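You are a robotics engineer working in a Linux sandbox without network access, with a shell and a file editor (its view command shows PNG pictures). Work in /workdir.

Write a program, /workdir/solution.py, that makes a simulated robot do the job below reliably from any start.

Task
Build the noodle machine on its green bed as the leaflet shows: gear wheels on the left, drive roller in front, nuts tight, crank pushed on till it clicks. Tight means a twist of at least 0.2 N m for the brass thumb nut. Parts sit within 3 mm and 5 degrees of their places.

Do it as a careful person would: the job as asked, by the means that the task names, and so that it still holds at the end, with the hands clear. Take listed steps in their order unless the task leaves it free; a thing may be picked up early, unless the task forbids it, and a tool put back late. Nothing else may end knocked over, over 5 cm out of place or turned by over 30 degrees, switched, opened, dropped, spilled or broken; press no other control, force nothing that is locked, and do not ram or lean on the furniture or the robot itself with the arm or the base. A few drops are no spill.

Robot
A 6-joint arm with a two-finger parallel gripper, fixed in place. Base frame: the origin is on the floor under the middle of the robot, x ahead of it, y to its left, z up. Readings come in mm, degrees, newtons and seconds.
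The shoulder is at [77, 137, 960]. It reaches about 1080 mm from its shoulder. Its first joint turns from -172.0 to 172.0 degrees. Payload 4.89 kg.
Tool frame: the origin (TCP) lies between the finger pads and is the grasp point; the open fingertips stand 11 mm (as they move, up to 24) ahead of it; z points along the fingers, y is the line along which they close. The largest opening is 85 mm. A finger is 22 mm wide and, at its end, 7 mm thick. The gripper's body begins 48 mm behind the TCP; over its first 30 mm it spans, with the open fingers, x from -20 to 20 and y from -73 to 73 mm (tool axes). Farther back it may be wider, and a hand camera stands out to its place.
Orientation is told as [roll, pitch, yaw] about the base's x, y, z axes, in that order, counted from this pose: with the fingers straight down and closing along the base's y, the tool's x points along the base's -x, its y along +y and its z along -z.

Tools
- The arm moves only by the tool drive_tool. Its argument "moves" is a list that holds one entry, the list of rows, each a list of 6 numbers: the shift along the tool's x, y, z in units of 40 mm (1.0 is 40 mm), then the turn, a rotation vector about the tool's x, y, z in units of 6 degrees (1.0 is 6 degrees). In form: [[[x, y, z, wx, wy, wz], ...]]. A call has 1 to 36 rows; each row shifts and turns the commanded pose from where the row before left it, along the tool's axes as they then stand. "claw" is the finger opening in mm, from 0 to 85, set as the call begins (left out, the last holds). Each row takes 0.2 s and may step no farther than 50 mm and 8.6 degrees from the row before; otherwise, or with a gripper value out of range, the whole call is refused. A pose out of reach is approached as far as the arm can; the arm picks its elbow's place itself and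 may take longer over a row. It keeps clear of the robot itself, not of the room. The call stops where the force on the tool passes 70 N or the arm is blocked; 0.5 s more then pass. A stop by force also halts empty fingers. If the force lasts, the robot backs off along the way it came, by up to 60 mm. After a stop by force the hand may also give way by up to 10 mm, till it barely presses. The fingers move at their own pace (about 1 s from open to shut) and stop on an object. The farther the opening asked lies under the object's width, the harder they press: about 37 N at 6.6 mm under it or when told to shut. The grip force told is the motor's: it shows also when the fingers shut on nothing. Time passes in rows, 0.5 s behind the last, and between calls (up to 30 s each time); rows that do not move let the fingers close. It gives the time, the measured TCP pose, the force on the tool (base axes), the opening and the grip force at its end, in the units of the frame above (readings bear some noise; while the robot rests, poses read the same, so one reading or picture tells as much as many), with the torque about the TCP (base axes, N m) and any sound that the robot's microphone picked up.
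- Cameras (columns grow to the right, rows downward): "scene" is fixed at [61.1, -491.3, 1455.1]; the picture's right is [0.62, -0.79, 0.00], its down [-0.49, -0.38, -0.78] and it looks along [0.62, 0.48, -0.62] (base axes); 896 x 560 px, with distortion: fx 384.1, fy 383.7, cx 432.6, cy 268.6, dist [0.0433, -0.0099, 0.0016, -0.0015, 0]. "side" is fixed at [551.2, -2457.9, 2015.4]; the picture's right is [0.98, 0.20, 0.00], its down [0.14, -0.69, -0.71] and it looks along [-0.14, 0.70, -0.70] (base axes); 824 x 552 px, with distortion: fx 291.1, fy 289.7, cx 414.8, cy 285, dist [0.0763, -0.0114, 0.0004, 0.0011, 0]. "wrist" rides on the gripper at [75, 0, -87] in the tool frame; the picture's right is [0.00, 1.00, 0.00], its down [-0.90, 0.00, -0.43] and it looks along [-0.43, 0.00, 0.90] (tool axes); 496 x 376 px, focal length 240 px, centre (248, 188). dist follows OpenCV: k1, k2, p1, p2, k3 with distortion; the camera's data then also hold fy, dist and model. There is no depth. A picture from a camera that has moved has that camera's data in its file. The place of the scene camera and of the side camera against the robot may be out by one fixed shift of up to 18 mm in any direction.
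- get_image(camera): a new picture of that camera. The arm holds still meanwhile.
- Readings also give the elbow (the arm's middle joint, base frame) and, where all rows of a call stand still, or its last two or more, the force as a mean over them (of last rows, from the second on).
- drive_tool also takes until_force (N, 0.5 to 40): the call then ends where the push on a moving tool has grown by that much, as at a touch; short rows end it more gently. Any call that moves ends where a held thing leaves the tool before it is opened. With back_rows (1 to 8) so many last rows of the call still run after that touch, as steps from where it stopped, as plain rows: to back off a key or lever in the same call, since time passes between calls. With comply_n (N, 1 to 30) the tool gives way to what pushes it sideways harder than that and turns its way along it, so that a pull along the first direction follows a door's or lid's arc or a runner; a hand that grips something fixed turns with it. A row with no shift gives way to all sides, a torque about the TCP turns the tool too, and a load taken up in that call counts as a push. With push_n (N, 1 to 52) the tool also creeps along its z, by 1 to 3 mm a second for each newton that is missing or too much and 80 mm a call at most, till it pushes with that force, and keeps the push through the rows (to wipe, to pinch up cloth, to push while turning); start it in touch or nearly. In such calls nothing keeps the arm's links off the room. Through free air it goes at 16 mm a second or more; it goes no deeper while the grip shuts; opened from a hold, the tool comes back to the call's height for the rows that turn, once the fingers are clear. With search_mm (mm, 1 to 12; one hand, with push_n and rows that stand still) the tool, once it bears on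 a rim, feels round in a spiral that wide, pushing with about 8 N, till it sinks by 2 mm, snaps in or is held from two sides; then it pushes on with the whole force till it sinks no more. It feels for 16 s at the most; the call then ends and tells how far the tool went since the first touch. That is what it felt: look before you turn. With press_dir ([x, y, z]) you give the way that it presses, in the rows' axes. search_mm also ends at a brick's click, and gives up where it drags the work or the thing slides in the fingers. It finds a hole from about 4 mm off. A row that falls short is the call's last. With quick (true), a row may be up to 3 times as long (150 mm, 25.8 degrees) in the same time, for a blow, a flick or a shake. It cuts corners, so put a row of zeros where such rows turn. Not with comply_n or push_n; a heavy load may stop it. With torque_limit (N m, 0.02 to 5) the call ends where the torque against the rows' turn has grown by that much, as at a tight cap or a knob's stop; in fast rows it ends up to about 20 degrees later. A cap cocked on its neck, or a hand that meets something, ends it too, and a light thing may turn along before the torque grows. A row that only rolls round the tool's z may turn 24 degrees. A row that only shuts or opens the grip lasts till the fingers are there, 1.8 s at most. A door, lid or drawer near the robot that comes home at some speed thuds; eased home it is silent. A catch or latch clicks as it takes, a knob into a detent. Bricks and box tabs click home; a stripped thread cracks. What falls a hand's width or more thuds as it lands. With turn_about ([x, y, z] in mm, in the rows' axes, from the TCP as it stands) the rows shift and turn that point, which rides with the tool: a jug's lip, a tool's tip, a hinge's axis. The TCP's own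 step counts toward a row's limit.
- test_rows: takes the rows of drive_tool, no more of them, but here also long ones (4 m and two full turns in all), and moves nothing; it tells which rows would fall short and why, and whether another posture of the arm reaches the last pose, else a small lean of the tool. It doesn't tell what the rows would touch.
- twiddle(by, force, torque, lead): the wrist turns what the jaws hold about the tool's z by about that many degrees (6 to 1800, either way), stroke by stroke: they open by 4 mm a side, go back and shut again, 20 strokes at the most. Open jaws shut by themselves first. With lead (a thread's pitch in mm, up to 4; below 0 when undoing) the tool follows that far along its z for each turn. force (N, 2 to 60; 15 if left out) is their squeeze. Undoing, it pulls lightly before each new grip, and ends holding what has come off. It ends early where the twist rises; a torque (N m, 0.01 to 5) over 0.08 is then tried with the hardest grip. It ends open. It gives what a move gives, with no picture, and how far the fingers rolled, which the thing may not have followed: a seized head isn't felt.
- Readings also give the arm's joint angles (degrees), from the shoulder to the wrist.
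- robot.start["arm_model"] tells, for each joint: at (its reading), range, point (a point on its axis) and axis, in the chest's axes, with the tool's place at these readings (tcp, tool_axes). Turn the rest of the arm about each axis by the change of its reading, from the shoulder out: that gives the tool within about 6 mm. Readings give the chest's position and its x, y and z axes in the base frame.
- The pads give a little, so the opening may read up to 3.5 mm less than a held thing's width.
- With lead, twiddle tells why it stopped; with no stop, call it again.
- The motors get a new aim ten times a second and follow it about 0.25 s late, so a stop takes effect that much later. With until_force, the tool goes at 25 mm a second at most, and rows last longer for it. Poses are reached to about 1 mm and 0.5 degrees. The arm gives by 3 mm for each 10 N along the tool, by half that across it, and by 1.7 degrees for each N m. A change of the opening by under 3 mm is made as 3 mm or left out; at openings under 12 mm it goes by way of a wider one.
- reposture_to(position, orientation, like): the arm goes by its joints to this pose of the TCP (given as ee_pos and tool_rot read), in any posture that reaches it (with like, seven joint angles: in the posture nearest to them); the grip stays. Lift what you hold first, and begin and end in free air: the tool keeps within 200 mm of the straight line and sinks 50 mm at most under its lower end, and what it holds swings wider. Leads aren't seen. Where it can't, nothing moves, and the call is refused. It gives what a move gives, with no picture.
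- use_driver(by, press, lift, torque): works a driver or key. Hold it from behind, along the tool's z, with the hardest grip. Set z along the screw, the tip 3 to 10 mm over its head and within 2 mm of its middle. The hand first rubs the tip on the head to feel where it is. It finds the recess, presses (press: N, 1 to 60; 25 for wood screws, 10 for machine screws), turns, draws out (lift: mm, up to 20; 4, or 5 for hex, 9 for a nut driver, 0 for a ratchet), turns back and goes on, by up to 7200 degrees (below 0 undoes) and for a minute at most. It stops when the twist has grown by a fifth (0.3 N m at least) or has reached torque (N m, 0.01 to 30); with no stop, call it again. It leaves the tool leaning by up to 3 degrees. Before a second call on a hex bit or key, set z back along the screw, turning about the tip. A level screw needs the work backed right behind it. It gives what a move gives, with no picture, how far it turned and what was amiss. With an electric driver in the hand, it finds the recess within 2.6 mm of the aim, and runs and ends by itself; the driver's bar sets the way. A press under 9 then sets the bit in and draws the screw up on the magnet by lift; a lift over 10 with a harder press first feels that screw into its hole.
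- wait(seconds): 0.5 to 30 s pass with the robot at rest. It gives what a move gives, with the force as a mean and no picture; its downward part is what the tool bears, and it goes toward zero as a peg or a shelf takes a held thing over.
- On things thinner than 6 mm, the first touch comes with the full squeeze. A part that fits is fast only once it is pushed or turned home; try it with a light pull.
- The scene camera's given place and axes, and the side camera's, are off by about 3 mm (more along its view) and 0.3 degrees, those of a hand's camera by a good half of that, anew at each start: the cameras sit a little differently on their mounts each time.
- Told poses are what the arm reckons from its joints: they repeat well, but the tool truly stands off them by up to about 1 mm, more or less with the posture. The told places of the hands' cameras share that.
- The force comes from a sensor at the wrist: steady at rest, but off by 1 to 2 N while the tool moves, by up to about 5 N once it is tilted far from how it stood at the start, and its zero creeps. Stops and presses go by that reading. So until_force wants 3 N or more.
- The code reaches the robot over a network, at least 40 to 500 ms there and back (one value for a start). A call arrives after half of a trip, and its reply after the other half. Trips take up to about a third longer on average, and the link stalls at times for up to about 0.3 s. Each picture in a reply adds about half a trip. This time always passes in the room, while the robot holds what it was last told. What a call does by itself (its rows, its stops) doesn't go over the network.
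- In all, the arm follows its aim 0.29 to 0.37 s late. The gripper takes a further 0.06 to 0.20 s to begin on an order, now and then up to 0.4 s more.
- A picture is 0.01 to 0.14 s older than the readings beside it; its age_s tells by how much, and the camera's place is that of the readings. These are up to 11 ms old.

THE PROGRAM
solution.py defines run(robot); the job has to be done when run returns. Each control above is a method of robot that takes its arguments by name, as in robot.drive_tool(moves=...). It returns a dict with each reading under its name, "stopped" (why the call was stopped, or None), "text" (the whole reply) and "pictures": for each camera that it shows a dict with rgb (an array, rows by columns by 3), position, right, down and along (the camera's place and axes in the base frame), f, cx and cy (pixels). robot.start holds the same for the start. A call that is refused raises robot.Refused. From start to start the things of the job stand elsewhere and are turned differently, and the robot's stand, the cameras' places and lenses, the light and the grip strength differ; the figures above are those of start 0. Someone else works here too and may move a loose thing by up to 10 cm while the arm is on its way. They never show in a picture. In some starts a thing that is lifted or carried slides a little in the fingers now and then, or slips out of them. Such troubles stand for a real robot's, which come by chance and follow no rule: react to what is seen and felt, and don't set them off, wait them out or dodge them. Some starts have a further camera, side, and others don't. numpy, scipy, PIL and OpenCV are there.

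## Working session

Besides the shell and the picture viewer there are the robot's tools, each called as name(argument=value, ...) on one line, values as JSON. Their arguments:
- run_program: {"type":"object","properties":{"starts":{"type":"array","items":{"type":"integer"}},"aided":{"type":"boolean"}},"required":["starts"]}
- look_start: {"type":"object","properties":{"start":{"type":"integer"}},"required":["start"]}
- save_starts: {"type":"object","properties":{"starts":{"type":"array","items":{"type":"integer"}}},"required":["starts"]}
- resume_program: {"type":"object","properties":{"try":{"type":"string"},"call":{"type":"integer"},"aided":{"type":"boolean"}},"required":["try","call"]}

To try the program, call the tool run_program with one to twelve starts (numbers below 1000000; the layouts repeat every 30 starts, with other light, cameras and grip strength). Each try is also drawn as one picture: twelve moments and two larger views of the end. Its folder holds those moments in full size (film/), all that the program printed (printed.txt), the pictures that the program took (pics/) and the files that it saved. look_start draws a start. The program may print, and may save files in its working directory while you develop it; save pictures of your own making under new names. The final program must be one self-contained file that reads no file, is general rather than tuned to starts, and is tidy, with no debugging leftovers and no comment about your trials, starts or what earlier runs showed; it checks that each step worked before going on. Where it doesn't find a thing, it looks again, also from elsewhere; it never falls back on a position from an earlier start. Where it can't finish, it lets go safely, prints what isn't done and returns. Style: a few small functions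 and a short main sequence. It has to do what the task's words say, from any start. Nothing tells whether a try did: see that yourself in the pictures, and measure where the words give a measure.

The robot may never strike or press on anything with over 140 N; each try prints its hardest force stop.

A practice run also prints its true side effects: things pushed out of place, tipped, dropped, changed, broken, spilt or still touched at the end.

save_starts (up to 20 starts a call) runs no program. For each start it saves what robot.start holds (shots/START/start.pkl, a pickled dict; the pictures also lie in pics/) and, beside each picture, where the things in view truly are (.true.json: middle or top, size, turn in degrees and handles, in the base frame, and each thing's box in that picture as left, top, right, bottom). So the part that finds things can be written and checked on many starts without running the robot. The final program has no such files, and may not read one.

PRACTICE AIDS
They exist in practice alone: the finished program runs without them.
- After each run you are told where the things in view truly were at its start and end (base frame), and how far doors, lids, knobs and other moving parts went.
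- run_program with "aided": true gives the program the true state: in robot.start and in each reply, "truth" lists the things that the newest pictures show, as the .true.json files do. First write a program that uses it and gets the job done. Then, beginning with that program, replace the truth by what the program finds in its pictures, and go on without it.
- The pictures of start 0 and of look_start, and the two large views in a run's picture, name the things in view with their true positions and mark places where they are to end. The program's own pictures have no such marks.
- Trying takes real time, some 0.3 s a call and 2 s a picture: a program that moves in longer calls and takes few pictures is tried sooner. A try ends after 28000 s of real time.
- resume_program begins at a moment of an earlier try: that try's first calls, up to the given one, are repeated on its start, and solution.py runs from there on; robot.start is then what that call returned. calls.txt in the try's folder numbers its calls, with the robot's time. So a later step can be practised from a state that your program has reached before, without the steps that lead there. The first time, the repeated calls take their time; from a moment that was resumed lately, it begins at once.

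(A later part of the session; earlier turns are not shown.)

```bash
cd /workdir && cat src/c_view.py src/d_search.py
```

```text
# ---------------------------------------------------------------- pictures

MOUNT = shift(75.3, 0, -87) @ turn(y=-25.47) @ turn(z=90)


class View:
    """A picture of the hand camera, with the tool's pose and the things that may hide others."""

    def __init__(self, picture, correction):
        self.told = np.eye(4)
        self.told[:3, :3] = Rotation.from_matrix(
            np.transpose([picture[key] for key in ("right", "down", "along")])).as_matrix()
        self.told[:3, 3] = picture["position"]
        self.pose, self.tool = self.told @ correction, self.told @ inv(MOUNT)
        self.focal, self.centre = picture["f"], np.array([picture["cx"], picture["cy"]]) - 0.5
        self.rgb = cv2.GaussianBlur(picture["rgb"].astype(np.float32), (0, 0), 0.6)
        self.things = []

    def project(self, points):
        local = (points - self.pose[:3, 3]) @ self.pose[:3, :3]
        return local[..., :2] / np.maximum(local[..., 2:], 1.0) * self.focal + self.centre

    def inside(self, pixels, border=3):
        return np.all((pixels > border) & (pixels < np.array(self.rgb.shape[1::-1]) - 1 - border), axis=-1)

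    def sample(self, pixels):
        return cv2.remap(self.rgb, pixels.astype(np.float32), None, cv2.INTER_CUBIC,
                         borderMode=cv2.BORDER_REPLICATE)

    def shows(self, points, own=None):
        """Which points are in the picture and behind none of the known things, but for their own."""
        shown = self.inside(self.project(points))
        for shape, pose in self.things:
            if shown.any() and not (own and shape is own[0] and norm(pose[:3, 3] - own[1][:3, 3]) < 12):
                back = inv(pose)
                shown[shown] = ~shape.hides(apply(back, points[shown]), apply(back, self.pose[:3, 3]), -0.8)
        return shown

    def outline(self, shape, pose):
        """The visible edge points of a shape (own frame), their pixels and their normals."""
        eye = apply(inv(pose), self.pose[:3, 3])
        points, tangents = shape.edges(eye)
        keep = ~shape.hides(points, eye)
        keep[keep] = self.shows(apply(pose, points[keep]), (shape, pose))
        points, tangents = points[keep], tangents[keep]
        pixels = self.project(apply(pose, points))
        along = unit(self.project(apply(pose, points + 0.1 * tangents)) - pixels)
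        return points, pixels, along[:, ::-1] * (-1, 1)

    def find_edges(self, pixels, normals, reach):
        """How far along each normal the most likely edge lies, and how clear it is (0 to 1)."""
        if not len(pixels):
            return np.zeros(0), np.zeros(0)
        steps = np.arange(-reach - 1, reach + 1.1, 0.5)
        lines = pixels[:, None] + steps[:, None] * normals[:, None]
        along = (normals[:, ::-1] * (-1, 1))[:, None]
        before, on, after = (self.sample(lines + side * along) for side in (-1.2, 0, 1.2))
        colours = (before + on + after) / 3
        crooked = ((after - before)[:, 2:-2] ** 2).mean(axis=-1) / 2.4 ** 2
        slope = norm(colours[:, 2:] - colours[:, :-2], axis=-1) / np.sqrt(3)
        left, peak, right = slope[:, :-2], slope[:, 1:-1], slope[:, 2:]
        offsets = steps[2:-2] + 0.25 * (right - left) / np.maximum(2 * peak - left - right, 1e-3)
        clear = np.where((peak >= left) & (peak > right), peak ** 2 / (peak ** 2 + 2 * crooked + 16), 0)
        merit = clear * peak ** 0.3 / (1 + (offsets / reach) ** 2)
        best = np.arange(len(pixels)), merit.argmax(axis=1)
        return np.where(clear[best] > 0, offsets[best], 0), clear[best]


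def settle(place, sigmas, reaches=(6, 4, 3, 2, 1.5, 1.5)):
    """Finds the parameters that lay edge models on the edges in pictures.

    place(parameters) yields (view, shape, pose) for every model in every picture, and sigmas
    says how far each parameter is expected from zero. Also returns the share of the visible
    edge points that found an edge, and their number.
    """
    sigmas = np.array(sigmas, float)
    values = np.zeros(len(sigmas))
    for reach in reaches:
        outlines = [(view, *view.outline(shape, pose)) for view, shape, pose in place(values)]
        offsets, clear = np.hstack([view.find_edges(*rest, reach) for view, _, *rest in outlines])

        def moved(trial):
            return np.concatenate([((view.project(apply(pose, points)) - pixels) * normals).sum(axis=1)
                                   for (view, _, pose), (_, points, pixels, normals) in zip(place(trial), outlines)])

        slopes = np.transpose([moved(values + step) * 100 for step in np.eye(len(values)) / 100])
        change = np.zeros(len(values))
        for _ in range(6):
            weights = clear / (1 + ((offsets - slopes @ change) / (0.25 * reach)) ** 2) ** 2
            change = np.linalg.solve(slopes.T * weights @ slopes + np.diag(sigmas ** -2.0),
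                                     slopes.T @ (weights * offsets) - values / sigmas ** 2)
        values = values + change
    found = clear * (np.abs(offsets - slopes @ change) < 0.8)
    return values, found.sum() / max(len(found), 1), len(found)



# ---------------------------------------------------------------- finding things

CELL, BINS = 2.5, 12
UPRIGHT = (8, 8, 0.5, 0.01, 0.01, 6)


class Thing:
    def __init__(self, kind, pose):
        self.kind, self.shape, self.pose = kind, kind.shape, pose


def table_colour(views):
    """The colour of the table's top: the most common grey in the pictures."""
    colours = np.vstack([view.rgb[:240:4, ::4].reshape(-1, 3) for view in views]).clip(min=0) + 4
    tint = np.log(colours[:, ::2] / colours[:, 1:2])
    return np.median(colours[(norm(tint, axis=1) < 0.2) & (colours[:, 1] > 70)], axis=0)


def likeness(colours, white, kind):
    """How well colours suit a kind of part, from 0 to 1."""
    logs = np.log((colours.clip(min=0) + 4) / white)
    traits = np.stack([logs[..., 0] - logs[..., 1], logs[..., 2] - logs[..., 1], logs.mean(axis=-1)], axis=-1)
    beyond = np.maximum(kind.colour[0] - traits, traits - kind.colour[1]).clip(min=0) / (0.05, 0.05, 0.2)
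    return np.exp(-(beyond ** 2).sum(axis=-1)).astype(np.float32)


class Plan:
    """A picture as it looks laid on level planes, on a square grid round a centre."""

    def __init__(self, view, centre, radius):
        self.view, self.levels = view, {}
        ticks = np.arange(-radius - 130, radius + 131, CELL)
        self.grid = np.stack(np.meshgrid(ticks + centre[0], ticks + centre[1]), axis=-1)
        self.rim = int(130 / CELL)

    def level(self, z):
        """The colours at height z, and for each direction how much they look like an edge."""
        z = 4 * round(z / 4)
        if z not in self.levels:
            pixels = self.view.project(np.dstack([self.grid, np.full(self.grid.shape[:2], z)]))
            colours = self.view.sample(pixels) * self.view.inside(pixels)[..., None]
            dx, dy = (cv2.Sobel(colours, cv2.CV_32F, *order) / 8 for order in ((1, 0), (0, 1)))
            xx, xy, yy = (dx * dx).mean(axis=2), (dx * dy).mean(axis=2), (dy * dy).mean(axis=2)
            edges = []
            for angle in np.arange(BINS) * np.pi / BINS:
                c, s = float(np.cos(angle)), float(np.sin(angle))
                across = xx * s * s - 2 * xy * s * c + yy * c * c
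                edge = across / (4 * (xx + yy) - 3 * across + 16)
                edge = (edge + cv2.dilate(edge, np.ones((3, 3)))) / 2
                edges.append(edge - 0.6 * cv2.blur(edge, (11, 11)))
            self.levels[z] = colours, edges
        return self.levels[z]

    def shifted(self, image, offset):
        x, y = np.rint(offset[:2] / CELL).astype(int).clip(-self.rim, self.rim) + self.rim
        size = len(image) - 2 * self.rim
        return image[y:y + size, x:x + size]

    def sweep(self, kind, rest, white, count):
        """The poses at which the top edges and the colour of a kind of part fit best."""
        rest = shift(z=TABLE) @ rest
        points, tangents = top_edges(kind.shape, rest)
        spots = apply(rest, kind.spots)
        suits = likeness(self.level(spots[:, 2].mean())[0], white, kind)
        period = kind.period if rest[2, 2] > 0.9 else 360
        yaws = np.arange(0, period or 1, 400 / np.ptp(points[:, :2], axis=0).max())
        best = np.zeros(self.shifted(suits, np.zeros(2)).shape, np.float32)
        best_yaw = best.copy()
        for yaw in yaws:
            bins = np.rint((heading(tangents.T) + yaw) * BINS / 180).astype(int) % BINS
            score = sum(self.shifted(self.level(p[2])[1][k], p) for p, k in zip(apply(turn(z=yaw), points), bins))
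            score *= sum(self.shifted(suits, p) for p in apply(turn(z=yaw), spots)) / len(spots) / len(points)
            best_yaw[score > best] = yaw
            best = np.maximum(best, score)
        rows, columns = np.nonzero((best == cv2.dilate(best, np.ones((7, 7)))) & (best > 0.1))
        order = np.argsort(-best[rows, columns])[:count]
        return [shift(*self.grid[r + self.rim, c + self.rim]) @ turn(z=best_yaw[r, c]) @ rest
                for r, c in zip(rows[order], columns[order])]


def top_edges(shape, rest):
    """Some sixty points of the level edges that show from anywhere above a thing at rest."""
    back = inv(rest)
    points, tangents = shape.edges(apply(back, (0.1, 0.1, 1e5)))
    tangents = tangents @ rest[:3, :3].T
    keep = np.abs(tangents[:, 2]) < 0.5
    for i, j in CORNERS:
        keep &= ~shape.hides(points, apply(back, (2e4 * i, 2e4 * j, 1e5)), 1.0)
    every = np.flatnonzero(keep)[::max(1, keep.sum() // 60)]
    return apply(rest, points[every]), tangents[every]


def level(pose):
    """The pose at the same place with the base's axes."""
    return shift(*pose[:3, 3])


def fit(views, things, sigmas=UPRIGHT, reaches=(4, 3, 2, 1.5), frame=None):
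    """The move of a group of things that fits the pictures best, and how sure that is, from 0 to 1.

    The sigmas count along and about the axes of frame, else of the base, at the first thing.
    """
    frame = level(things[0].pose) if frame is None else frame
    local = [(thing.shape, inv(frame) @ thing.pose) for thing in things]
    step, share, count = settle(
        lambda step: [(view, shape, frame @ nudge(step) @ pose) for view in views for shape, pose in local],
        sigmas, reaches)
    enough = 0.3 * len(things[0].shape.edges(1e3 * EZ)[0])
    return frame @ nudge(step) @ inv(frame), share * min(1.0, count / enough)


def locate(views, kind, guess, white, sigmas=UPRIGHT, reaches=(4, 3, 2, 1.5)):
    """How sure it is, by edges and colour, that a part lies near a guess, and its pose."""
    views = [view for view in views if view.shows(apply(guess, kind.spots)).mean() > 0.3]
    views = sorted(views, key=lambda view: norm(view.pose[:3, 3] - guess[:3, 3]))[:4]
    if not views:
        return 0.0, guess
    move, sure = fit(views, [Thing(kind, guess)], sigmas, reaches)
    spots = apply(move @ guess, kind.spots)
    colours = np.vstack([view.sample(view.project(spots)[None])[0][view.shows(spots)] for view in views])
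    return sure * min(1.0, 1.4 * likeness(colours, white, kind).sum() / max(len(colours), 1)), move @ guess


def surest(findings):
    return max(findings, key=lambda finding: finding[0], default=(0.0, None))


def around(pose, size):
    """The pose and its four level neighbours."""
    return [pose @ shift(x * size, y * size) for x, y in ((0, 0), (1, 0), (-1, 0), (0, 1), (0, -1))]


def search(views, spots, kinds, white, radius=180, tumbled=False):
    """Likely places of kinds of part round the spots that the views were aimed at, the surest first."""
    guesses = []
    for view, spot in zip(views, spots):
        plan = Plan(view, spot, radius)
        for kind in kinds:
            for rest in kind.rests if tumbled else kind.rests[:1]:
                guesses += [(kind, guess) for guess in plan.sweep(kind, rest, white, kind.count + 2)
                            if all(norm(between(guess, other) / (1, 1, 1, 1, 1, 2)) > 4
                                   for same, other in guesses if same is kind)]
    findings = [(*locate(views, kind, guess, white), kind) for kind, guess in guesses]
    return sorted(findings, key=lambda finding: -finding[0])
```

```bash
cd /workdir && cat src/e_arm.py src/f_bench.py
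```

```text
# ---------------------------------------------------------------- the arm

JOINTS = [0, 1, 3, 4, 5, 6]


class Kinematics:
    """The arm's joints, for telling ahead what is in reach and where the links go."""

    def __init__(self, start):
        model = start["arm_model"]
        self.home, self.axes = np.array(model["at"])[JOINTS], unit(np.array(model["axis"])[JOINTS])
        self.points = np.array(model["point"])[JOINTS] + start["chest position"]
        self.limits = np.array(model["range"])[JOINTS] + np.outer((5, 5, 8, 5, 5, 6), (1, -1))
        self.limits[4] = 25, 155
        self.tool = shift(*np.add(model["tcp"], start["chest position"]))
        self.tool[:3, :3] = Rotation.from_matrix(np.transpose(model["tool_axes"])).as_matrix()

    def forward(self, joints):
        """The tool's pose, and a point and the axis of each joint."""
        pose, points, axes = np.eye(4), [], []
        for point, axis, angle in zip(self.points, self.axes, joints - self.home):
            points.append(apply(pose, point))
            axes.append(pose[:3, :3] @ axis)
            pose = pose @ shift(*point) @ turn(*axis * angle) @ shift(*-point)
        return pose @ self.tool, np.array(points), np.array(axes)

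    def bearing(self, point):
        return heading(point[:2] - self.points[0, :2])

    def solve(self, pose):
        """The joint angles for a pose of the tool, or None if it is out of reach."""
        first = self.bearing(pose[:3, 3]) - 12
        joints = np.array([first, 20, 90, 110, 90, (first - heading(-pose[:3, 0]) + 180) % 360 - 180])
        for _ in range(25):
            now, points, axes = self.forward(joints)
            error = (between(now, pose).reshape(2, 3) @ now[:3, :3].T).ravel()
            if norm(error) < 0.01:
                joints[5] = (joints[5] + 180) % 360 - 180
                return joints if np.all((joints > self.limits[:, 0]) & (joints < self.limits[:, 1])) else None
            slopes = np.r_[np.radians(np.cross(axes, now[:3, 3] - points)).T, axes.T]
            step = np.linalg.lstsq(slopes, error, rcond=None)[0]
            joints = joints + step * min(1, 25 / np.abs(step).max())
        return None

    def links(self, joints):
        """Points along the forearm and the wrist; the links are about 60 mm thick round them."""
        tool, points, _ = self.forward(joints)
        chain = [*points[2:], apply(tool, (0, 0, -190))]
        return np.vstack([np.linspace(a, b, 8) for a, b in zip(chain, chain[1:])])


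def waypoints(start, goal, step):
    """Poses on the straight way between two poses, each within one row's reach of the last."""
    way = between(start, goal)
    count = int(max(norm(way[:3]) / step, norm(way[3:]) / 7.5)) + 1
    return [start @ nudge(way * (index + 1) / count) for index in range(count)]


class Arm:
    """Moves the tool to poses, and keeps track of the pose that it was last told."""

    def __init__(self, robot):
        self.robot, self.kinematics = robot, Kinematics(robot.start)
        self.correction, self.bias = np.eye(4), np.zeros(3)
        self.heard, self.grasp = "", 0.0
        self.read(robot.start)
        self.aim = self.pose

    def read(self, reply):
        self.reply, self.width, self.joints = reply, reply["width"], np.array(reply["joint angles"])[JOINTS]
        self.force = np.array(reply.get("mean force", reply["wrist_force"]), float)
        self.heard += "".join(line for line in reply["text"].splitlines() if line.startswith("heard"))
        self.pose = shift(*reply["ee_pos"] + self.bias)
        self.pose[:3, :3] = Rotation.from_euler("xyz", reply["tool_rot"], degrees=True).as_matrix() @ DOWN[:3, :3]

    def drive(self, poses, still=2, **options):
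        """Goes through the poses and rests; returns why it was stopped, if it was."""
        way = [self.aim, *poses]
        rows = [between(a, b) / (40, 40, 40, 6, 6, 6) for a, b in zip(way, poses)] + [np.zeros(6)] * still
        for first in range(0, len(rows), 36):
            self.read(self.robot.drive_tool(moves=[np.array(rows[first:first + 36]).tolist()], **options))
            if self.width < 0.6 * self.grasp:
                self.aim, self.grasp = self.pose, 0.0
                raise Trouble("a part has slipped out of the fingers")
            if self.reply["stopped"]:
                self.aim = self.pose
                return self.reply["stopped"]
        self.aim = way[-1]
        return None

    def follow(self, poses, **options):
        """Goes through poses in free air, where the reading also tells how far the arm sags."""
        stopped = self.drive(poses, **options)
        if stopped:
            raise Trouble(f"the arm was stopped: {stopped}")
        drift = between(self.aim, self.pose)
        if np.abs(drift / (1, 1, 1, 0.6, 0.6, 0.6)).max() > 1:
            self.aim = self.pose

    def move(self, goal, step=35.0, **options):
        self.follow(waypoints(self.aim, goal, step), **options)

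    def align(self, goal, reach=0.0):
        """Moves to a pose as closely as the arm can, for a point that lies reach ahead of the TCP."""
        for _ in range(3):
            self.move(goal, 10)
            error = between(goal @ shift(z=reach), self.pose @ shift(z=reach))
            if np.abs(error / (0.5, 0.5, 0.8, 0.45, 0.45, 0.45)).max() < 1:
                return
            self.aim = self.aim @ nudge(0.8 * between(self.aim, self.pose))

    def touch(self, goal, force, gentle=(0.0, 0.0)):
        """Moves straight towards a pose, the first and last gentle mm slowly; tells whether a push ended that."""
        start, way = self.aim, between(self.aim, goal)
        length = max(norm(way[:3]), 0.01)
        marks = [0.0]
        while marks[-1] < length:
            slow = marks[-1] < gentle[0] or marks[-1] + 4 > length - gentle[1]
            marks.append(min(length, marks[-1] + (1.3 if slow else 5)))
        if not self.drive([start @ nudge(way * mark / length) for mark in marks[1:]], until_force=force):
            return False
        self.aim = start @ nudge(way * np.clip(between(start, self.pose)[:3] @ way[:3] / length ** 2, 0, 1))
        return True

    def short_of(self, goal, way):
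        """How far the tool is from a pose, along a way."""
        return (goal[:3, 3] - self.pose[:3, 3]) @ way

    def sink(self, goal, gentle, slack):
        """Touches on towards a pose, more firmly where it sticks; tells whether the tool came within slack."""
        way, force = unit(goal[:3, 3] - self.aim[:3, 3]), 6
        for _ in range(6):
            before = self.short_of(goal, way)
            if not self.touch(goal, force, gentle) or self.short_of(goal, way) < slack:
                return True
            debug("touched", force, before, self.short_of(goal, way), self.force)
            if force > 10 and before - self.short_of(goal, way) < 1.5:
                break
            force = min(force + 3, 12)
        return False

    def press(self, way, force, **options):
        """Pushes along a way with a force."""
        self.drive([], still=6, push_n=force, press_dir=(way @ self.aim[:3, :3]).tolist(), **options)
        self.aim = self.pose

    def twiddle(self, **options):
        """Turns what is between the fingers; tells whether the twist rose to the torque."""
        self.read(self.robot.twiddle(**options))
        self.aim = self.pose
        debug("twiddle", self.reply["text"].split("\n")[-3:])
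        return "torque asked" in str(self.reply["stopped"])

    def claw(self, width):
        self.grasp = 0.0
        self.drive([], still=1, claw=width)

    def look(self):
        view = View(self.robot.get_image(camera="wrist")["pictures"]["wrist"], self.correction)
        view.things = [(jaws_shape(round(self.width)), view.tool)]
        change = 0.5 * (view.tool[:3, 3] - self.pose[:3, 3])
        self.bias = self.bias + change
        self.aim, self.pose = shift(*change) @ self.aim, shift(*change) @ self.pose
        return view



# ---------------------------------------------------------------- the bench

SURVEY = [(230, -90), (0, -90), (-230, -90), (-260, 110), (-260, 290), (0, 150), (230, 130)]
SURE = 0.48


def hand(tool, width, load=None):
    """The placed shapes of the hand and of its load."""
    return [(jaws_shape(round(width)), tool), (WRIST, tool)] + ([(load.shape, tool @ load.pose)] if load else [])


class Bench:
    """What stands where on the table, and how the hand gets round it."""

    def __init__(self, arm):
        self.arm, self.white = arm, None
        self.bed = self.leaflet = self.rack = None
        self.loose, self.built = [], []
        self.held = None

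    def things(self, but=()):
        return [thing for thing in (self.bed, self.leaflet, self.rack, *self.loose, *self.built)
                if thing and thing not in but]

    def room(self, pieces, but=()):
        """How near placed shapes come to the table and the things on it."""
        gaps = [apply(pose, shape.cloud)[:, 2].min() - TABLE + 4 for shape, pose in pieces]
        return min(gaps + [gap(piece, (thing.shape, thing.pose)) for piece in pieces for thing in self.things(but)])

    def clearance(self, tool, width, but=(), load=None):
        """How near the arm, the hand and its load come to things; below 0 if the pose can't be taken."""
        joints = self.arm.kinematics.solve(tool)
        if joints is None:
            return -100.0
        links = self.arm.kinematics.links(joints)
        gaps = [links[:, 2].min() - TABLE - 120]
        if self.leaflet:
            gaps.append(LEAFLET.shape.distance(apply(inv(self.leaflet.pose), links), 100) - 62)
        return min(*gaps, self.room(hand(tool, width, load), but))

    def crossing(self, goal, bulge):
        """Poses that lead from the hand to a goal, on a level curve that bulges to one side."""
        kinematics, start = self.arm.kinematics, self.arm.aim
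        a, b, way = self.arm.joints, kinematics.solve(goal), goal[:3, 3] - start[:3, 3]
        if b is None:
            raise Trouble("a place is out of reach")
        count = int(max((norm(way[:2]) + 2 * abs(bulge)) / 34, np.abs(b - a).sum() / 12)) + 1
        poses = []
        for share in np.arange(1, count) / count:
            poses.append(kinematics.forward(a + share * (b - a))[0])
            poses[-1][:3, 3] = start[:3, 3] + share * way + bulge * np.sin(np.pi * share) * unit(np.cross(EZ, way))
            poses[-1][2, 3] = min(start[2, 3], goal[2, 3])
        return [start, *poses, goal]

    def safe_height(self, pose, width):
        """How high the tool has to be at a place to clear all things, also parts that were not seen there."""
        lowest = min(apply(place, shape.cloud)[:, 2].min() for shape, place in hand(pose, width, self.held))
        best = -np.inf, 0
        for rise in max(0, TABLE + 66 - lowest) + np.arange(0, 300, 12):
            room = self.clearance(shift(z=rise) @ pose, width, load=self.held)
            if room > best[0] + 1:
                best = room, rise
            if room > 14:
                break
        return pose[2, 3] + best[1]

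    def route(self, goal, bulge, width):
        """The least clearance on a way to a goal that goes no higher than it has to, and that way."""
        poses = self.crossing(goal, bulge)
        heights = np.array([self.safe_height(pose, width) for pose in poses])
        heights = np.minimum(np.maximum.accumulate(heights), np.maximum.accumulate(heights[::-1])[::-1])
        inner = np.r_[0, heights[1:-1], 0]
        heights = np.max([heights, np.roll(inner, 1), np.roll(inner, -1)], axis=0)
        poses = [shift(z=height - pose[2, 3]) @ pose for height, pose in zip(heights, poses)]
        return min(self.clearance(pose, width, load=self.held) for pose in poses[1:]), poses

    def travel(self, goal, **options):
        """Takes the hand over everything to a goal."""
        best = 0.0, None
        for bulge in (0, 80, -80, 160, -160):
            best = max(best, self.route(goal, bulge, options.get("claw", self.arm.width)), key=lambda route: route[0])
            if best[0] > 10:
                break
        if best[0] < 12 or bulge: debug("travel", best[0], bulge, best[1] and np.array([p[2, 3] for p in best[1]]).round())
        if best[1] is None:
            raise Trouble("there is no free way to a place")
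        corners = [self.arm.aim, *best[1], goal]
        self.arm.follow([pose for a, b in zip(corners, corners[1:]) if norm(between(a, b)) > 0.05
                         for pose in waypoints(a, b, 38)], **options)

    def viewpoint(self, target, distance, yaw=None):
        """A free pose of the tool from which the camera sees a point from above."""
        bearing = self.arm.kinematics.bearing(target)
        for lean, more, swing in itertools.product((0, 10, 20, 30, 40), (0, 40), (0, -30, 30)):
            tool = turn(z=(bearing if yaw is None else yaw) + swing) @ turn(y=-lean) @ DOWN
            tool = shift(*target - apply(tool @ MOUNT, (0, -0.12 * distance, distance + more))) @ tool
            if self.clearance(tool, 85) > 15:
                return tool
        raise Trouble("there is no free view of a place")

    def look_at(self, target, distance, yaw=None):
        self.travel(self.viewpoint(np.array(target, float), distance, yaw), claw=85)
        return self.arm.look()

    def screened(self, views, but=()):
        """The views, told which known things may hide others in them."""
        for view in views:
            view.things[1:] = [(thing.shape, thing.pose) for thing in self.things(but)]
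        return views

    def find_bed(self):
        """Looks over the table from high up, in several directions if need be."""
        for bearing in (0, -35, 35, -70, 70):
            self.travel(turn(z=bearing) @ shift(540, 0, 1200) @ DOWN, claw=85)
            view = self.arm.look()
            self.white = table_colour([view])
            for sure, pose, _ in search([view], [apply(turn(z=bearing), (620, 0, 0))], [BED], self.white, 420)[:1]:
                if sure > 0.55:
                    away = pose[:2, 1] @ pose[:2, 3] > 0
                    self.bed = Thing(BED, pose if away else pose @ turn(z=180))
                    return
        raise Trouble("the green bed is not to be seen")

    def calibrate(self):
        """Looks at the bed from several sides, to learn its pose and how the camera sits."""
        bed, pads = self.bed.pose, pads_shape()
        views = [self.look_at(apply(bed, (0, 0, 45)), 270, heading(bed[:3, 1]) + swing)
                 for swing in (90, 30, -30, -90)]
        bare = [copy.copy(view) for view in views]
        for view in bare:
            view.things = []

        def place(values):
            for view, twin in zip(views, bare):
                view.pose = twin.pose = view.told @ nudge(values[:6])
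                yield view, BED.shape, bed @ nudge(values[6:])
                yield twin, pads, view.tool

        values, share, _ = settle(place, (2, 2, 2, 0.2, 0.2, 0.2, 8, 8, 1, 0.01, 0.01, 5), (8, 6, 4, 3, 2, 1.5, 1.5))
        if share < 0.5:
            raise Trouble("the bed does not show clearly")
        self.arm.correction, self.bed.pose = nudge(values[:6]), bed @ nudge(values[6:])
        self.white = table_colour(views)
        debug("cal", values[:6], share, self.bed.pose[:3, 3], heading(self.bed.pose[:3, 1]), self.white, self.arm.bias)

    def missing(self):
        """The kinds of part of which not all are accounted for."""
        known = [thing.kind for thing in (*self.loose, *self.built, self.held) if thing]
        return [kind for kind in KIT if known.count(kind) < kind.count]

    def find_leaflet(self, views):
        guesses = [self.bed.pose @ shift(x, y, -14) for x in range(-20, 200, 12) for y in (240, 256, 272)]
        sure, pose = surest(locate(views, LEAFLET, guess, self.white, reaches=(6, 3, 1.5)) for guess in guesses)
        debug("leaflet", sure, (inv(self.bed.pose) @ pose)[:3, 3])
        if sure > 0.3:
            self.leaflet = Thing(LEAFLET, pose)

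    def find_rack(self, views, spots):
        """Finds the rack by a comb in it, and with it the rollers and combs in their slots."""
        findings = []
        for _, comb, _ in search(views, spots, [COMB], self.white)[:3]:
            for (_, y, z), yaw in itertools.product(RACK_SLOTS[:2], (0, 180)):
                pose = comb @ turn(z=yaw) @ shift(0, -y, -z)
                group = [Thing(RACK, pose), *(Thing(kind, pose @ shift(0, y, z)) for kind, y, z in RACK_SLOTS)]
                near = sorted(views, key=lambda view: norm(view.pose[:3, 3] - pose[:3, 3]))[:3]
                move, sure = fit(near, group)
                findings.append((sure, [Thing(thing.kind, move @ thing.pose) for thing in group]))
        sure, group = surest(findings)
        debug("rack", np.sort([f[0] for f in findings]))
        if sure > 0.42:
            self.rack = group[0]
            self.loose += group[1:]

    def take_stock(self, views, spots, tumbled=False):
        """Adds the missing parts that show in the views."""
        for sure, pose, kind in search(self.screened(views), spots, self.missing(), self.white, tumbled=tumbled):
            if sure > SURE - 0.1 and kind in self.missing() and self.room([(kind.shape, pose)]) > -2:
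                sure, pose = surest(locate(self.screened(views), kind, guess, self.white, reaches=(2, 1.5, 1.5))
                                    for guess in around(pose, 3))
                debug("found", kind.name, sure, pose[:3, 3], heading(pose[:3, 0]))
                if sure > SURE:
                    self.loose.append(Thing(kind, pose))

    def survey(self, distance=370, tumbled=False):
        """Looks over the whole table for all that is not accounted for."""
        spots = [apply(self.bed.pose, (x, y, 0)) for x, y in SURVEY]
        views = self.screened([self.look_at(spot, distance) for spot in spots])
        if not self.leaflet:
            self.find_leaflet(views)
        if not self.rack:
            self.find_rack(views, spots)
        self.take_stock(views, spots, tumbled)
```

```bash
cd /workdir && cat src/g_jobs.py src/h_work.py src/z_main.py exp.py
```

```text
# ---------------------------------------------------------------- the leaflet's steps

class Grip:
    """A pose of the tool in a part's frame, with the fingertips at a point; the less usual costs more."""

    def __init__(self, point, width, yaw, lean=0, roll=0, cost=0.0, spare=10):
        self.width, self.opening = width, min(width + spare, 85)
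        self.tool = (shift(*point) @ turn(z=yaw) @ turn(x=roll) @ turn(y=-lean) @ DOWN
                     @ shift(z=-fingertip(width)))
        self.cost = cost + abs(lean) / 15


def across(z, width, offsets=(0,), leans=(0,), cost=0.0, spare=10):
    """Grips across a long part."""
    return [Grip((x, 0, z), width, yaw, lean, cost=cost + abs(x) / 10, spare=spare)
            for x, yaw, lean in itertools.product(offsets, (0, 180), leans)]


def by_wall(side, distance, z, slope, offsets, leans, cost=0.0):
    """Grips on the wall of a vessel that faces a side, and on the wall opposite."""
    return [Grip(apply(turn(z=side + half), (x, -distance, z)), 3, side + half + yaw, lean, -slope if yaw else slope,
                 cost + abs(x) / 10, spare=13)
            for half, x, yaw, lean in itertools.product((0, 180), offsets, (0, 180), leans)]


class Job:
    """A part's way into the machine.

    The seats are poses of the part that all count as its place, and it comes to them against
    the direction out. It is guided from entry before its seat on, and slides freely till stop
    before it. Where the fingers have no room, it may be let go up to fall before its seat.
    """

    def __init__(self, name, kind, seats, grips, entry, fall=0.0, stop=0.0, out=EZ):
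        self.name, self.kind, self.seats, self.out = name, kind, seats, out
        self.entry, self.fall, self.stop = entry, fall, stop
        self.grips = sorted(grips, key=lambda grip: grip.cost)

    def before(self, seat, distance):
        return shift(*self.out * distance) @ seat


def either_way(seat):
    return [seat, seat @ turn(z=180)]


def post_jobs(kind, z, grips, fall=0.0):
    return [Job(f"{name} {kind.name}", kind, either_way(shift(side * POST_X, 0, z) @ turn(z=90)), grips,
                POST_TOP - z, fall) for name, side in (("left", -1), ("right", 1))]


def roller_job(name, kind, y, z, radius, tilt):
    grips = [grip for depth in (7, 4.5) for grip in across(-depth, 2 * radius, cost=(7 - depth) / 2)]
    return Job(f"{name} {kind.name}", kind, [shift(0, y, z) @ turn(x=tilt)], grips, 11, 1.5)


def comb_job(name, y):
    return Job(f"{name} noodle comb", COMB, either_way(shift(0, y, 44)), across(0.5, 6, spare=8), 11, 18)


def nut_job(name, i, j):
    seats = [shift(i * POST_X, j * POST_Y, 109) @ turn(z=yaw) for yaw in range(0, 360, 90)]
    return Job(f"{name} thumb nut", NUT, seats, NUT_GRIPS, 14, 8, 8)


def block_grips(height):
    return across(height - 22, 20, (0, -10, 10, -20, 20), (0, -15, 15, -30))


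SHAFT = shift(79.5, -18.5, 89)
PAN_GRIPS = (by_wall(0, 68, 10.5, 0, (0, -15, 15), (0, -10))
             + by_wall(90, 52.5, 7, 0, (0, -15, 15), (0, 15, -15, 30), 1))
HOPPER_LEANS = range(0, 61, 10)
HOPPER_GRIPS = (across(26, 55, (0, -25, 25), HOPPER_LEANS, spare=14)
                + by_wall(90, 52.3, 26, 0, (0,), HOPPER_LEANS, 2)
                + by_wall(0, 20.5, 26, 21.5, (0, -25, 25), HOPPER_LEANS, 2))
NUT_GRIPS = [Grip((0, 0, 2.5), 25, yaw) for yaw in range(0, 360, 30)]
CRANK_GRIPS = [Grip((22, 30, -4 * side), 8, side * yaw, lean, 90 - 90 * side, cost=2 * (yaw < 0))
               for side, yaw, lean in itertools.product((1, -1), (90, -90), (0, -15, 15, -30, 30))]

JOBS = [Job("flour pan", PAN, either_way(shift()), PAN_GRIPS, 7),
        *post_jobs(CHEEK, 0, block_grips(55)),
        roller_job("back", GROOVED, 13.5, 49, 12.5, 0), roller_job("front", GROOVED, -13.5, 49, 12.5, 50),
        comb_job("back", 31), comb_job("front", -31),
        *post_jobs(BLOCK, 55, block_grips(40)),
        roller_job("back", SMOOTH, 18.5, 89, 17.5, 0), roller_job("front", DRIVE, -18.5, 89, 17.5, 45),
        *post_jobs(BAR, 95, across(3, 20, (0, -10, 10, -20, 20), (0, -15, 15, -30)), 12),
        nut_job("back left", -1, 1), nut_job("front right", 1, -1),
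        nut_job("back right", 1, 1), nut_job("front left", -1, -1),
        Job("dough hopper", HOPPER, either_way(shift(z=109)), HOPPER_GRIPS, 11),
        Job("crank", CRANK, [SHAFT @ turn(x=roll) for roll in (15, 30, 45, 135, 150, 165)], CRANK_GRIPS,
            16, 6, 0, EX)]


# ---------------------------------------------------------------- handling

IN_HAND = (3, 0.6, 3, 2, 4, 1.5)
FREE = (2, 2, 2, 2, 2, 2)
TIGHT, PITCH = 0.35, 1.25


class Fitter(Bench):
    """Takes parts from the table and sets them into the machine."""

    def fall(self, job, seat, tool, width, but=()):
        """How far above its seat a part has to be let go for the fingers to have room, or None."""
        for height in np.arange(job.stop, job.fall + 0.1, 0.5):
            if all(self.clearance(self.bed.pose @ job.before(seat, height) @ tool, opening, but) > 0.3
                   for opening in (width + 4, width)):
                return height
        return None

    def choose(self, job, things):
        """The part, the grip and the seat that leave the hand the most room."""
        best = -np.inf, None
        for grip, thing in itertools.product(job.grips, things):
            if best[0] > 5 - grip.cost:
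                break
            tool = thing.pose @ grip.tool
            joints = self.arm.kinematics.solve(tool)
            if joints is None or self.arm.kinematics.solve(shift(z=50) @ tool) is None:
                continue
            room = min(self.clearance(tool @ shift(z=-back), grip.opening, [thing]) + back / 20 for back in (0, 40))
            for seat in job.seats if room > 0.5 else ():
                fall = self.fall(job, seat, grip.tool, grip.width, [thing])
                placed = self.arm.kinematics.solve(self.bed.pose @ shift(z=130 - seat[2, 3] / 2) @ seat @ grip.tool)
                if fall is not None and placed is not None:
                    twist = max(abs(joints[5]), abs(placed[5]), 90) - 90
                    snug = 3 - self.clearance(self.bed.pose @ job.before(seat, fall) @ grip.tool, grip.width + 4)
                    score = min(room, 5) - grip.cost - (fall - job.stop) / 5 - twist / 40 - max(snug, 0) / 2
                    if score > best[0]:
                        best = score, (thing, grip, seat)
        if best[1] is None:
            raise Trouble(f"there is no free grip on the {job.kind.name}")
        debug("choose", best[0], best[1][1].cost, best[1][1].tool[:3, 3], best[1][1].tool[:3, 2])
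        return best[1]

    def update(self, view):
        """Checks the loose things that show in a view; those that have gone are forgotten."""
        racked = [thing for thing in self.loose if self.rack and thing.pose[2, 3] > TABLE + 30
                  and np.all(np.abs(apply(inv(self.rack.pose), thing.pose[:3, 3])) < (5, 128, 45))]
        if racked and view.shows(np.array([thing.pose[:3, 3] + 20 * EZ for thing in racked])).any():
            move, sure = fit(self.screened([view]), [self.rack, *racked], (2, 2, .5, .01, .01, 1))
            debug("rack", sure, between(self.rack.pose, move @ self.rack.pose))
            for thing in (self.rack, *racked) if sure > 0.4 else ():
                thing.pose = move @ thing.pose
        for thing in list(self.loose):
            self.screened([view], [thing])
            near = norm(thing.pose[:3, 3] - view.pose[:3, 3]) < 330
            if near and view.shows(apply(thing.pose, thing.shape.cloud)).mean() > 0.75:
                sigmas = (0.3, 0.3, 0.2, 0.01, 0.01, 0.2) if thing in racked else (3, 3, 0.3, 0.01, 0.01, 3)
                sure, pose = locate([view], thing.kind, thing.pose, self.white, sigmas, (3, 2, 1.5))
                debug("  see", thing.kind.name, sure, between(thing.pose, pose)[[0, 1, 2, 5]])
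                if sure > SURE - 0.15:
                    thing.pose = pose
                elif thing not in racked:
                    self.loose.remove(thing)
        snap(view, self.loose)

    def sight(self, thing, grip):
        """Looks at a part from close over its grip; tells whether it is still there."""
        tool = thing.pose @ grip.tool
        for back in (110, 150, 190):
            if self.clearance(tool @ shift(z=-back), 85) > 16:
                self.travel(tool @ shift(z=-back), claw=85)
                view = self.arm.look()
                break
        else:
            view = self.look_at(thing.pose[:3, 3], 260)
        self.update(view)
        return thing in self.loose

    def check_hold(self, view):
        """Measures how the part lies in the fingers."""
        self.screened([view])
        guess = view.tool @ self.held.pose
        move, sure = fit([view], [Thing(self.held.kind, guess)], IN_HAND, (8, 5, 3, 2, 1.5), view.tool)
        debug("hold", sure, between(np.eye(4), inv(view.tool) @ move @ view.tool), self.arm.width, self.arm.force)
        snap(view, [Thing(self.held.kind, move @ guess)])
        if sure < 0.3:
            raise Trouble(f"the {self.held.kind.name} is not in the fingers")
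        self.held.pose = inv(view.tool) @ move @ guess

    def check_machine(self, view):
        """Measures where the machine stands, as seen from this posture of the arm."""
        machine = [self.bed, *self.built]
        self.screened([view])
        if self.held:
            view.things.append((self.held.shape, view.tool @ self.held.pose))
        move, sure = fit([view], machine, (0.6, 0.6, 0.4, 0.01, 0.01, 0.2), (3, 2, 1.5))
        debug("machine", sure, between(self.bed.pose, move @ self.bed.pose))
        for thing in machine if sure > 0.3 else ():
            thing.pose = move @ thing.pose
        snap(view, machine)

    def pick(self, thing, grip):
        """Takes hold of a part and lifts it a little."""
        arm, tool = self.arm, thing.pose @ grip.tool
        self.travel(tool @ shift(z=-35), claw=grip.opening)
        reached = arm.sink(tool, (0, 0), 1.5)
        if reached:
            arm.claw(0)
        debug("gripped", arm.width, arm.force, between(tool, arm.pose))
        if not (reached and max(1, grip.width - 3.5) < arm.width < grip.width + 2):
            self.let_go(grip.opening - 4)
            raise Trouble(f"the fingers did not close on the {thing.kind.name}")
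        self.loose.remove(thing)
        self.held, arm.grasp = Thing(thing.kind, inv(tool) @ thing.pose), arm.width
        arm.move(shift(z=15) @ tool, 6)
        self.check_hold(arm.look())

    def aim_at(self, job, seat, distance):
        """The pose of the tool that has the held part a distance before a seat."""
        return self.bed.pose @ job.before(seat, distance) @ inv(self.held.pose)

    def bring(self, job, seat):
        """Carries the part to just before where it enters the machine, and sets it there by sight."""
        self.travel(self.aim_at(job, seat, job.entry + 13))
        view = self.arm.look()
        self.check_hold(view)
        self.check_machine(view)
        self.arm.align(self.aim_at(job, seat, job.entry + 3), self.held.pose[2, 3])

    def insert(self, job, seat, width):
        """Takes the part in as far as the fingers have room; where it catches, the hand feels for the way."""
        arm, way = self.arm, -self.bed.pose[:3, :3] @ job.out
        for _ in range(3):
            self.bring(job, seat)
            fall = self.fall(job, seat, inv(self.held.pose), width)
            debug("fall", fall, between(self.aim_at(job, seat, job.entry + 3), arm.pose))
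            if fall is None:
                raise Trouble(f"the {job.kind.name} has slid too far in the fingers")
            depth, slack = (fall, 1.5) if fall > job.stop else (fall - 1.5, 4)
            goal = self.aim_at(job, seat, depth)
            if arm.sink(goal, (8, 4), slack):
                debug("lowered", arm.short_of(goal, way), arm.force, bool(arm.reply["stopped"]))
                return
            arm.press(way, 8, search_mm=3)
            left = arm.short_of(goal, way)
            debug("searched", left, between(goal, arm.pose), arm.reply["stopped"])
            if left < slack or arm.sink(shift(*way * left) @ arm.aim, (8, 4), slack):
                return
            out = -way * (job.entry + 8 - depth - arm.short_of(goal, way))
            arm.move(shift(*out) @ arm.aim, 10)
        raise Trouble(f"the {job.kind.name} does not go in")

    def let_go(self, width):
        """Opens the fingers a little and draws them back."""
        arm = self.arm
        arm.claw(max(width + 4, 12))
        self.held = None
        arm.move(arm.aim @ shift(z=-40), 12)

    def inspect(self, job, seat):
        """Looks where a part was let go, from a second side if it is not clearly in its seat."""
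        views, yaw = [], heading(-self.arm.aim[:3, 0])
        if job.kind is CRANK:
            seat, yaw = SHAFT @ turn(x=-90), heading(self.bed.pose[:3, 1])
        for swing in (0, 70):
            views.append(self.look_at(apply(self.bed.pose @ seat, (0, 0, 0)), 230, yaw + swing))
            self.check_machine(views[-1])
            guesses = [guess for height in np.arange(job.stop, min(job.entry, 14) + 1, 3.5)
                       for guess in around(self.bed.pose @ job.before(seat, height), 4)]
            if job.kind is CRANK:
                guesses = [self.bed.pose @ SHAFT @ shift(x) @ turn(x=roll) for x in (1, 5) for roll in range(0, 360, 6)]
            findings = [locate(self.screened(views), job.kind, guess, self.white, FREE, (5, 3, 2, 1.5))
                        for guess in guesses]
            sure, pose = surest((sure + 0.08 * (self.misfit(job, pose) < 1), pose) for sure, pose in findings)
            debug("inspect", job.name, sure, self.misfit(job, pose), between(self.bed.pose @ seat, pose))
            snap(views[-1], [Thing(job.kind, pose)])
            if sure > 0.5 and self.misfit(job, pose) < 0.8:
                break
        if sure > 0.36:
            self.loose.append(Thing(job.kind, pose))

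    def misfit(self, job, pose):
        """How far a part is from where it slides to by itself; 1 is the most that counts as in place."""
        errors = []
        for seat in job.seats:
            target, axis = self.bed.pose @ job.before(seat, job.stop), job.kind.axis
            angle = norm(between(target, pose)[3:]) if axis is None else np.degrees(norm((target - pose)[:3, axis]))
            errors.append(max(norm(between(target, pose)[:3]) / 3, angle / 4))
        return min(errors)

    def set_in(self, job):
        """Takes a part for a job, sets it into the machine and looks how it lies there."""
        things = [thing for thing in self.loose if thing.kind is job.kind]
        thing, grip, seat = self.choose(job, [thing for thing in things if self.on_bed(thing.pose)] or things)
        if not self.sight(thing, grip):
            raise Trouble(f"the {job.kind.name} is not where it was")
        thing, grip, seat = self.choose(job, [thing])
        self.pick(thing, grip)
        self.arm.heard = ""
        self.insert(job, seat, grip.width)
        if job.kind is CRANK and "snap" not in self.arm.heard:
            self.arm.press(-self.bed.pose[:3, 0], 20)
            self.arm.touch(shift(*self.bed.pose[:3, 0] * 1.5) @ self.arm.aim, 30)
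        self.let_go(grip.width)
        self.inspect(job, seat)

    def on_bed(self, pose):
        return np.all(np.abs(apply(inv(self.bed.pose), pose[:3, 3])[:2]) < (100, 82))

    def screw_down(self, job, nut):
        """Turns a nut that sits on its post till it is tight, and checks that it is down."""
        arm, seat, height = self.arm, self.bed.pose @ job.seats[0], job.stop
        yaw = turn(z=arm.kinematics.bearing(seat[:3, 3]))
        self.travel(level(seat) @ shift(z=height + 35) @ yaw @ NUT_GRIPS[0].tool, claw=36)
        for _ in range(6):
            arm.align(level(seat) @ shift(z=height + 0.5) @ turn(z=heading(-arm.pose[:3, 0])) @ NUT_GRIPS[0].tool)
            tight = arm.twiddle(by=900, force=15, torque=TIGHT, lead=PITCH)
            view = self.screened([arm.look()], [nut])
            _, nut.pose = surest(locate(view, NUT, shift(z=z) @ seat, self.white, (0.5, 0.5, 2, 0.01, 0.01, 0.01))
                                 for z in (0, 3, 6, 9))
            height = max(0, nut.pose[2, 3] - seat[2, 3])
            debug("nut", height, _)
            if tight:
                break
        arm.move(shift(z=40) @ arm.aim, 12)
        if not tight or height > 1.8:
            raise Trouble(f"the {job.name} does not screw down")

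    def push_home(self):
        """Pushes on the crank's hub with the shut fingers till it clicks."""
        arm, way = self.arm, -self.bed.pose[:3, 0]
        tool = self.bed.pose @ SHAFT @ shift(26 + 11, 0, -6) @ turn(z=180) @ DOWN @ shift(z=-fingertip(0))
        self.travel(shift(*-way * 25) @ tool, claw=0)
        arm.touch(shift(*way * 3) @ tool, 8)
        for force in (20, 35, 50):
            if "snap" not in arm.heard:
                arm.press(way, force)
        debug("pushed", arm.heard, arm.short_of(tool, way))
        arm.move(shift(*-way * 25) @ tool, 10)
        if "snap" not in arm.heard:
            raise Trouble("the crank does not click")

    def put_down(self, rest):
        """Sets the held part down on a free spot of the table."""
        raise Trouble("put down")

    def find_lost(self, kind, spot):
        """Looks for a part round the spot where it was last known, then on the whole table."""
        spot = np.r_[spot[:2], TABLE + 10]
        bearing = self.arm.kinematics.bearing(spot)
        views = [self.look_at(spot, 340, bearing + swing) for swing in (-35, 35)]
        for view in views:
            self.update(view)
        self.take_stock(views, [spot, spot], tumbled=True)
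        for distance in (370, 300):
            if not any(thing.kind is kind for thing in self.loose):
                self.survey(distance, tumbled=True)
        if not any(thing.kind is kind for thing in self.loose):
            raise Trouble(f"no {kind.name} is to be found")

    def complete(self, job):
        """Does a step of the leaflet, again if need be, till its part is seen in place."""
        for _ in range(6):
            try:
                if not any(thing.kind is job.kind for thing in self.loose):
                    self.find_lost(job.kind, self.arm.pose[:3, 3])
                if not self.placed(job):
                    self.set_in(job)
                for thing in self.placed(job)[:1]:
                    if job.kind is NUT:
                        self.screw_down(job, thing)
                    if job.kind is CRANK and "snap" not in self.arm.heard:
                        self.push_home()
                    self.loose.remove(thing)
                    self.built.append(thing)
                    return
            except Trouble as trouble:
                debug("TROUBLE", job.name, trouble, self.arm.pose[:3, 3], self.arm.width)
                if self.held and self.arm.grasp:
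                    self.put_down(self.held.kind.rests[0])
                self.held = None
                if job.kind in self.missing():
                    self.find_lost(job.kind, self.arm.pose[:3, 3])
        raise Trouble(f"the {job.name} could not be fitted")

    def placed(self, job):
        return [thing for thing in self.loose if thing.kind is job.kind and self.misfit(job, thing.pose) < 1]


import sys, os, pickle, json, time, traceback
np.set_printoptions(suppress=True,precision=2,linewidth=200)
LOG=None; CALLS=[0]; SN=[0]
def debug(*a):
    print(f'[{CALLS[0]}]',*[np.round(x,2) if isinstance(x,(float,np.ndarray,np.floating)) else x for x in a], file=LOG or sys.stdout, flush=True)
def snap(view,things):
    if LOG is None: return
    im=cv2.resize((255*(view.rgb[:,:,::-1].clip(0,255)/255)**0.75).astype(np.uint8),None,fx=2,fy=2,interpolation=cv2.INTER_CUBIC)
    for t in things:
        p,px,n=view.outline(t.shape,t.pose); o,c=view.find_edges(px,n,1.5)
        for q,oo,cc in zip(px,o,c):
            cv2.circle(im,tuple(int(v) for v in ((q+0.5)*32-8)),12,(0,255,0) if cc>0.4 and abs(oo)<0.8 else (0,0,255),-1,cv2.LINE_AA,4)
    SN[0]+=1; cv2.imwrite(f's{CALLS[0]:03d}_{SN[0]:03d}.jpg',im[::-1,::-1])
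class Counted:
    def __init__(self,robot): self.r=robot; self.start=robot.start; self.Refused=robot.Refused
    def __getattr__(self,n):
        f=getattr(self.r,n)
        def g(**k):
            CALLS[0]+=1; r=f(**k)
            with open('replies.txt','a') as o: print(f'[{CALLS[0]}]',n,{a:b for a,b in k.items() if a!='moves'},len(k.get('moves',[[]])[0]),r['text'].replace('\n',' | '),file=o)
            return r
        return g
KINDS={k.name:k for k in KIT+[BED,RACK,LEAFLET]}
def save(b):
    P=lambda t:t and (t.kind.name,t.pose)
    pickle.dump(dict(start={k:v for k,v in b.start.items() if k!='pictures'},arm=(b.arm.correction,b.arm.bias,b.arm.aim),white=b.white,one=[P(t) for t in (b.bed,b.leaflet,b.rack,b.held)],loose=[P(t) for t in b.loose],built=[P(t) for t in b.built],calls=CALLS[0]),open(f'state{CALLS[0]}.pkl','wb'))
    debug('SAVED')
def restore(robot,f):
    d=pickle.load(open(f,'rb')); now=robot.start; robot.start=d['start']; arm=Arm(robot); b=Fitter(arm); b.start=d['start']
    arm.correction,arm.bias,arm.aim=d['arm']
    if 'ee_pos' in now:
        arm.read(now); assert norm(between(arm.aim,arm.pose))<3,'replay differs'
    else: arm.pose=arm.aim; arm.width=85; arm.joints=arm.kinematics.solve(arm.aim)
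    T=lambda p:p and Thing(KINDS[p[0]],p[1])
    b.white=d['white']; b.bed,b.leaflet,b.rack,b.held=map(T,d['one']); b.loose=list(map(T,d['loose'])); b.built=list(map(T,d['built'])); CALLS[0]=d['calls']
    return b
def run(robot):
    global LOG
    LOG=open('log.txt','w'); fresh='arm_model' in robot.start and robot.start.get('t',0)<0.1; robot=Counted(robot); t0=time.time()
    try:
        exec(open('/workdir/exp.py').read(),dict(globals(),robot=robot,fresh=fresh))
    except Exception:
        traceback.print_exc(file=LOG); print(traceback.format_exc()[-300:])
    print('real',round(time.time()-t0))
b=Fitter(Arm(robot)); b.start=robot.start
b.find_bed(); b.calibrate(); b.survey(); save(b)
for job in JOBS:
    debug('=====',job.name); b.complete(job); save(b)
debug('ALL DONE'); print('ALL DONE')
```

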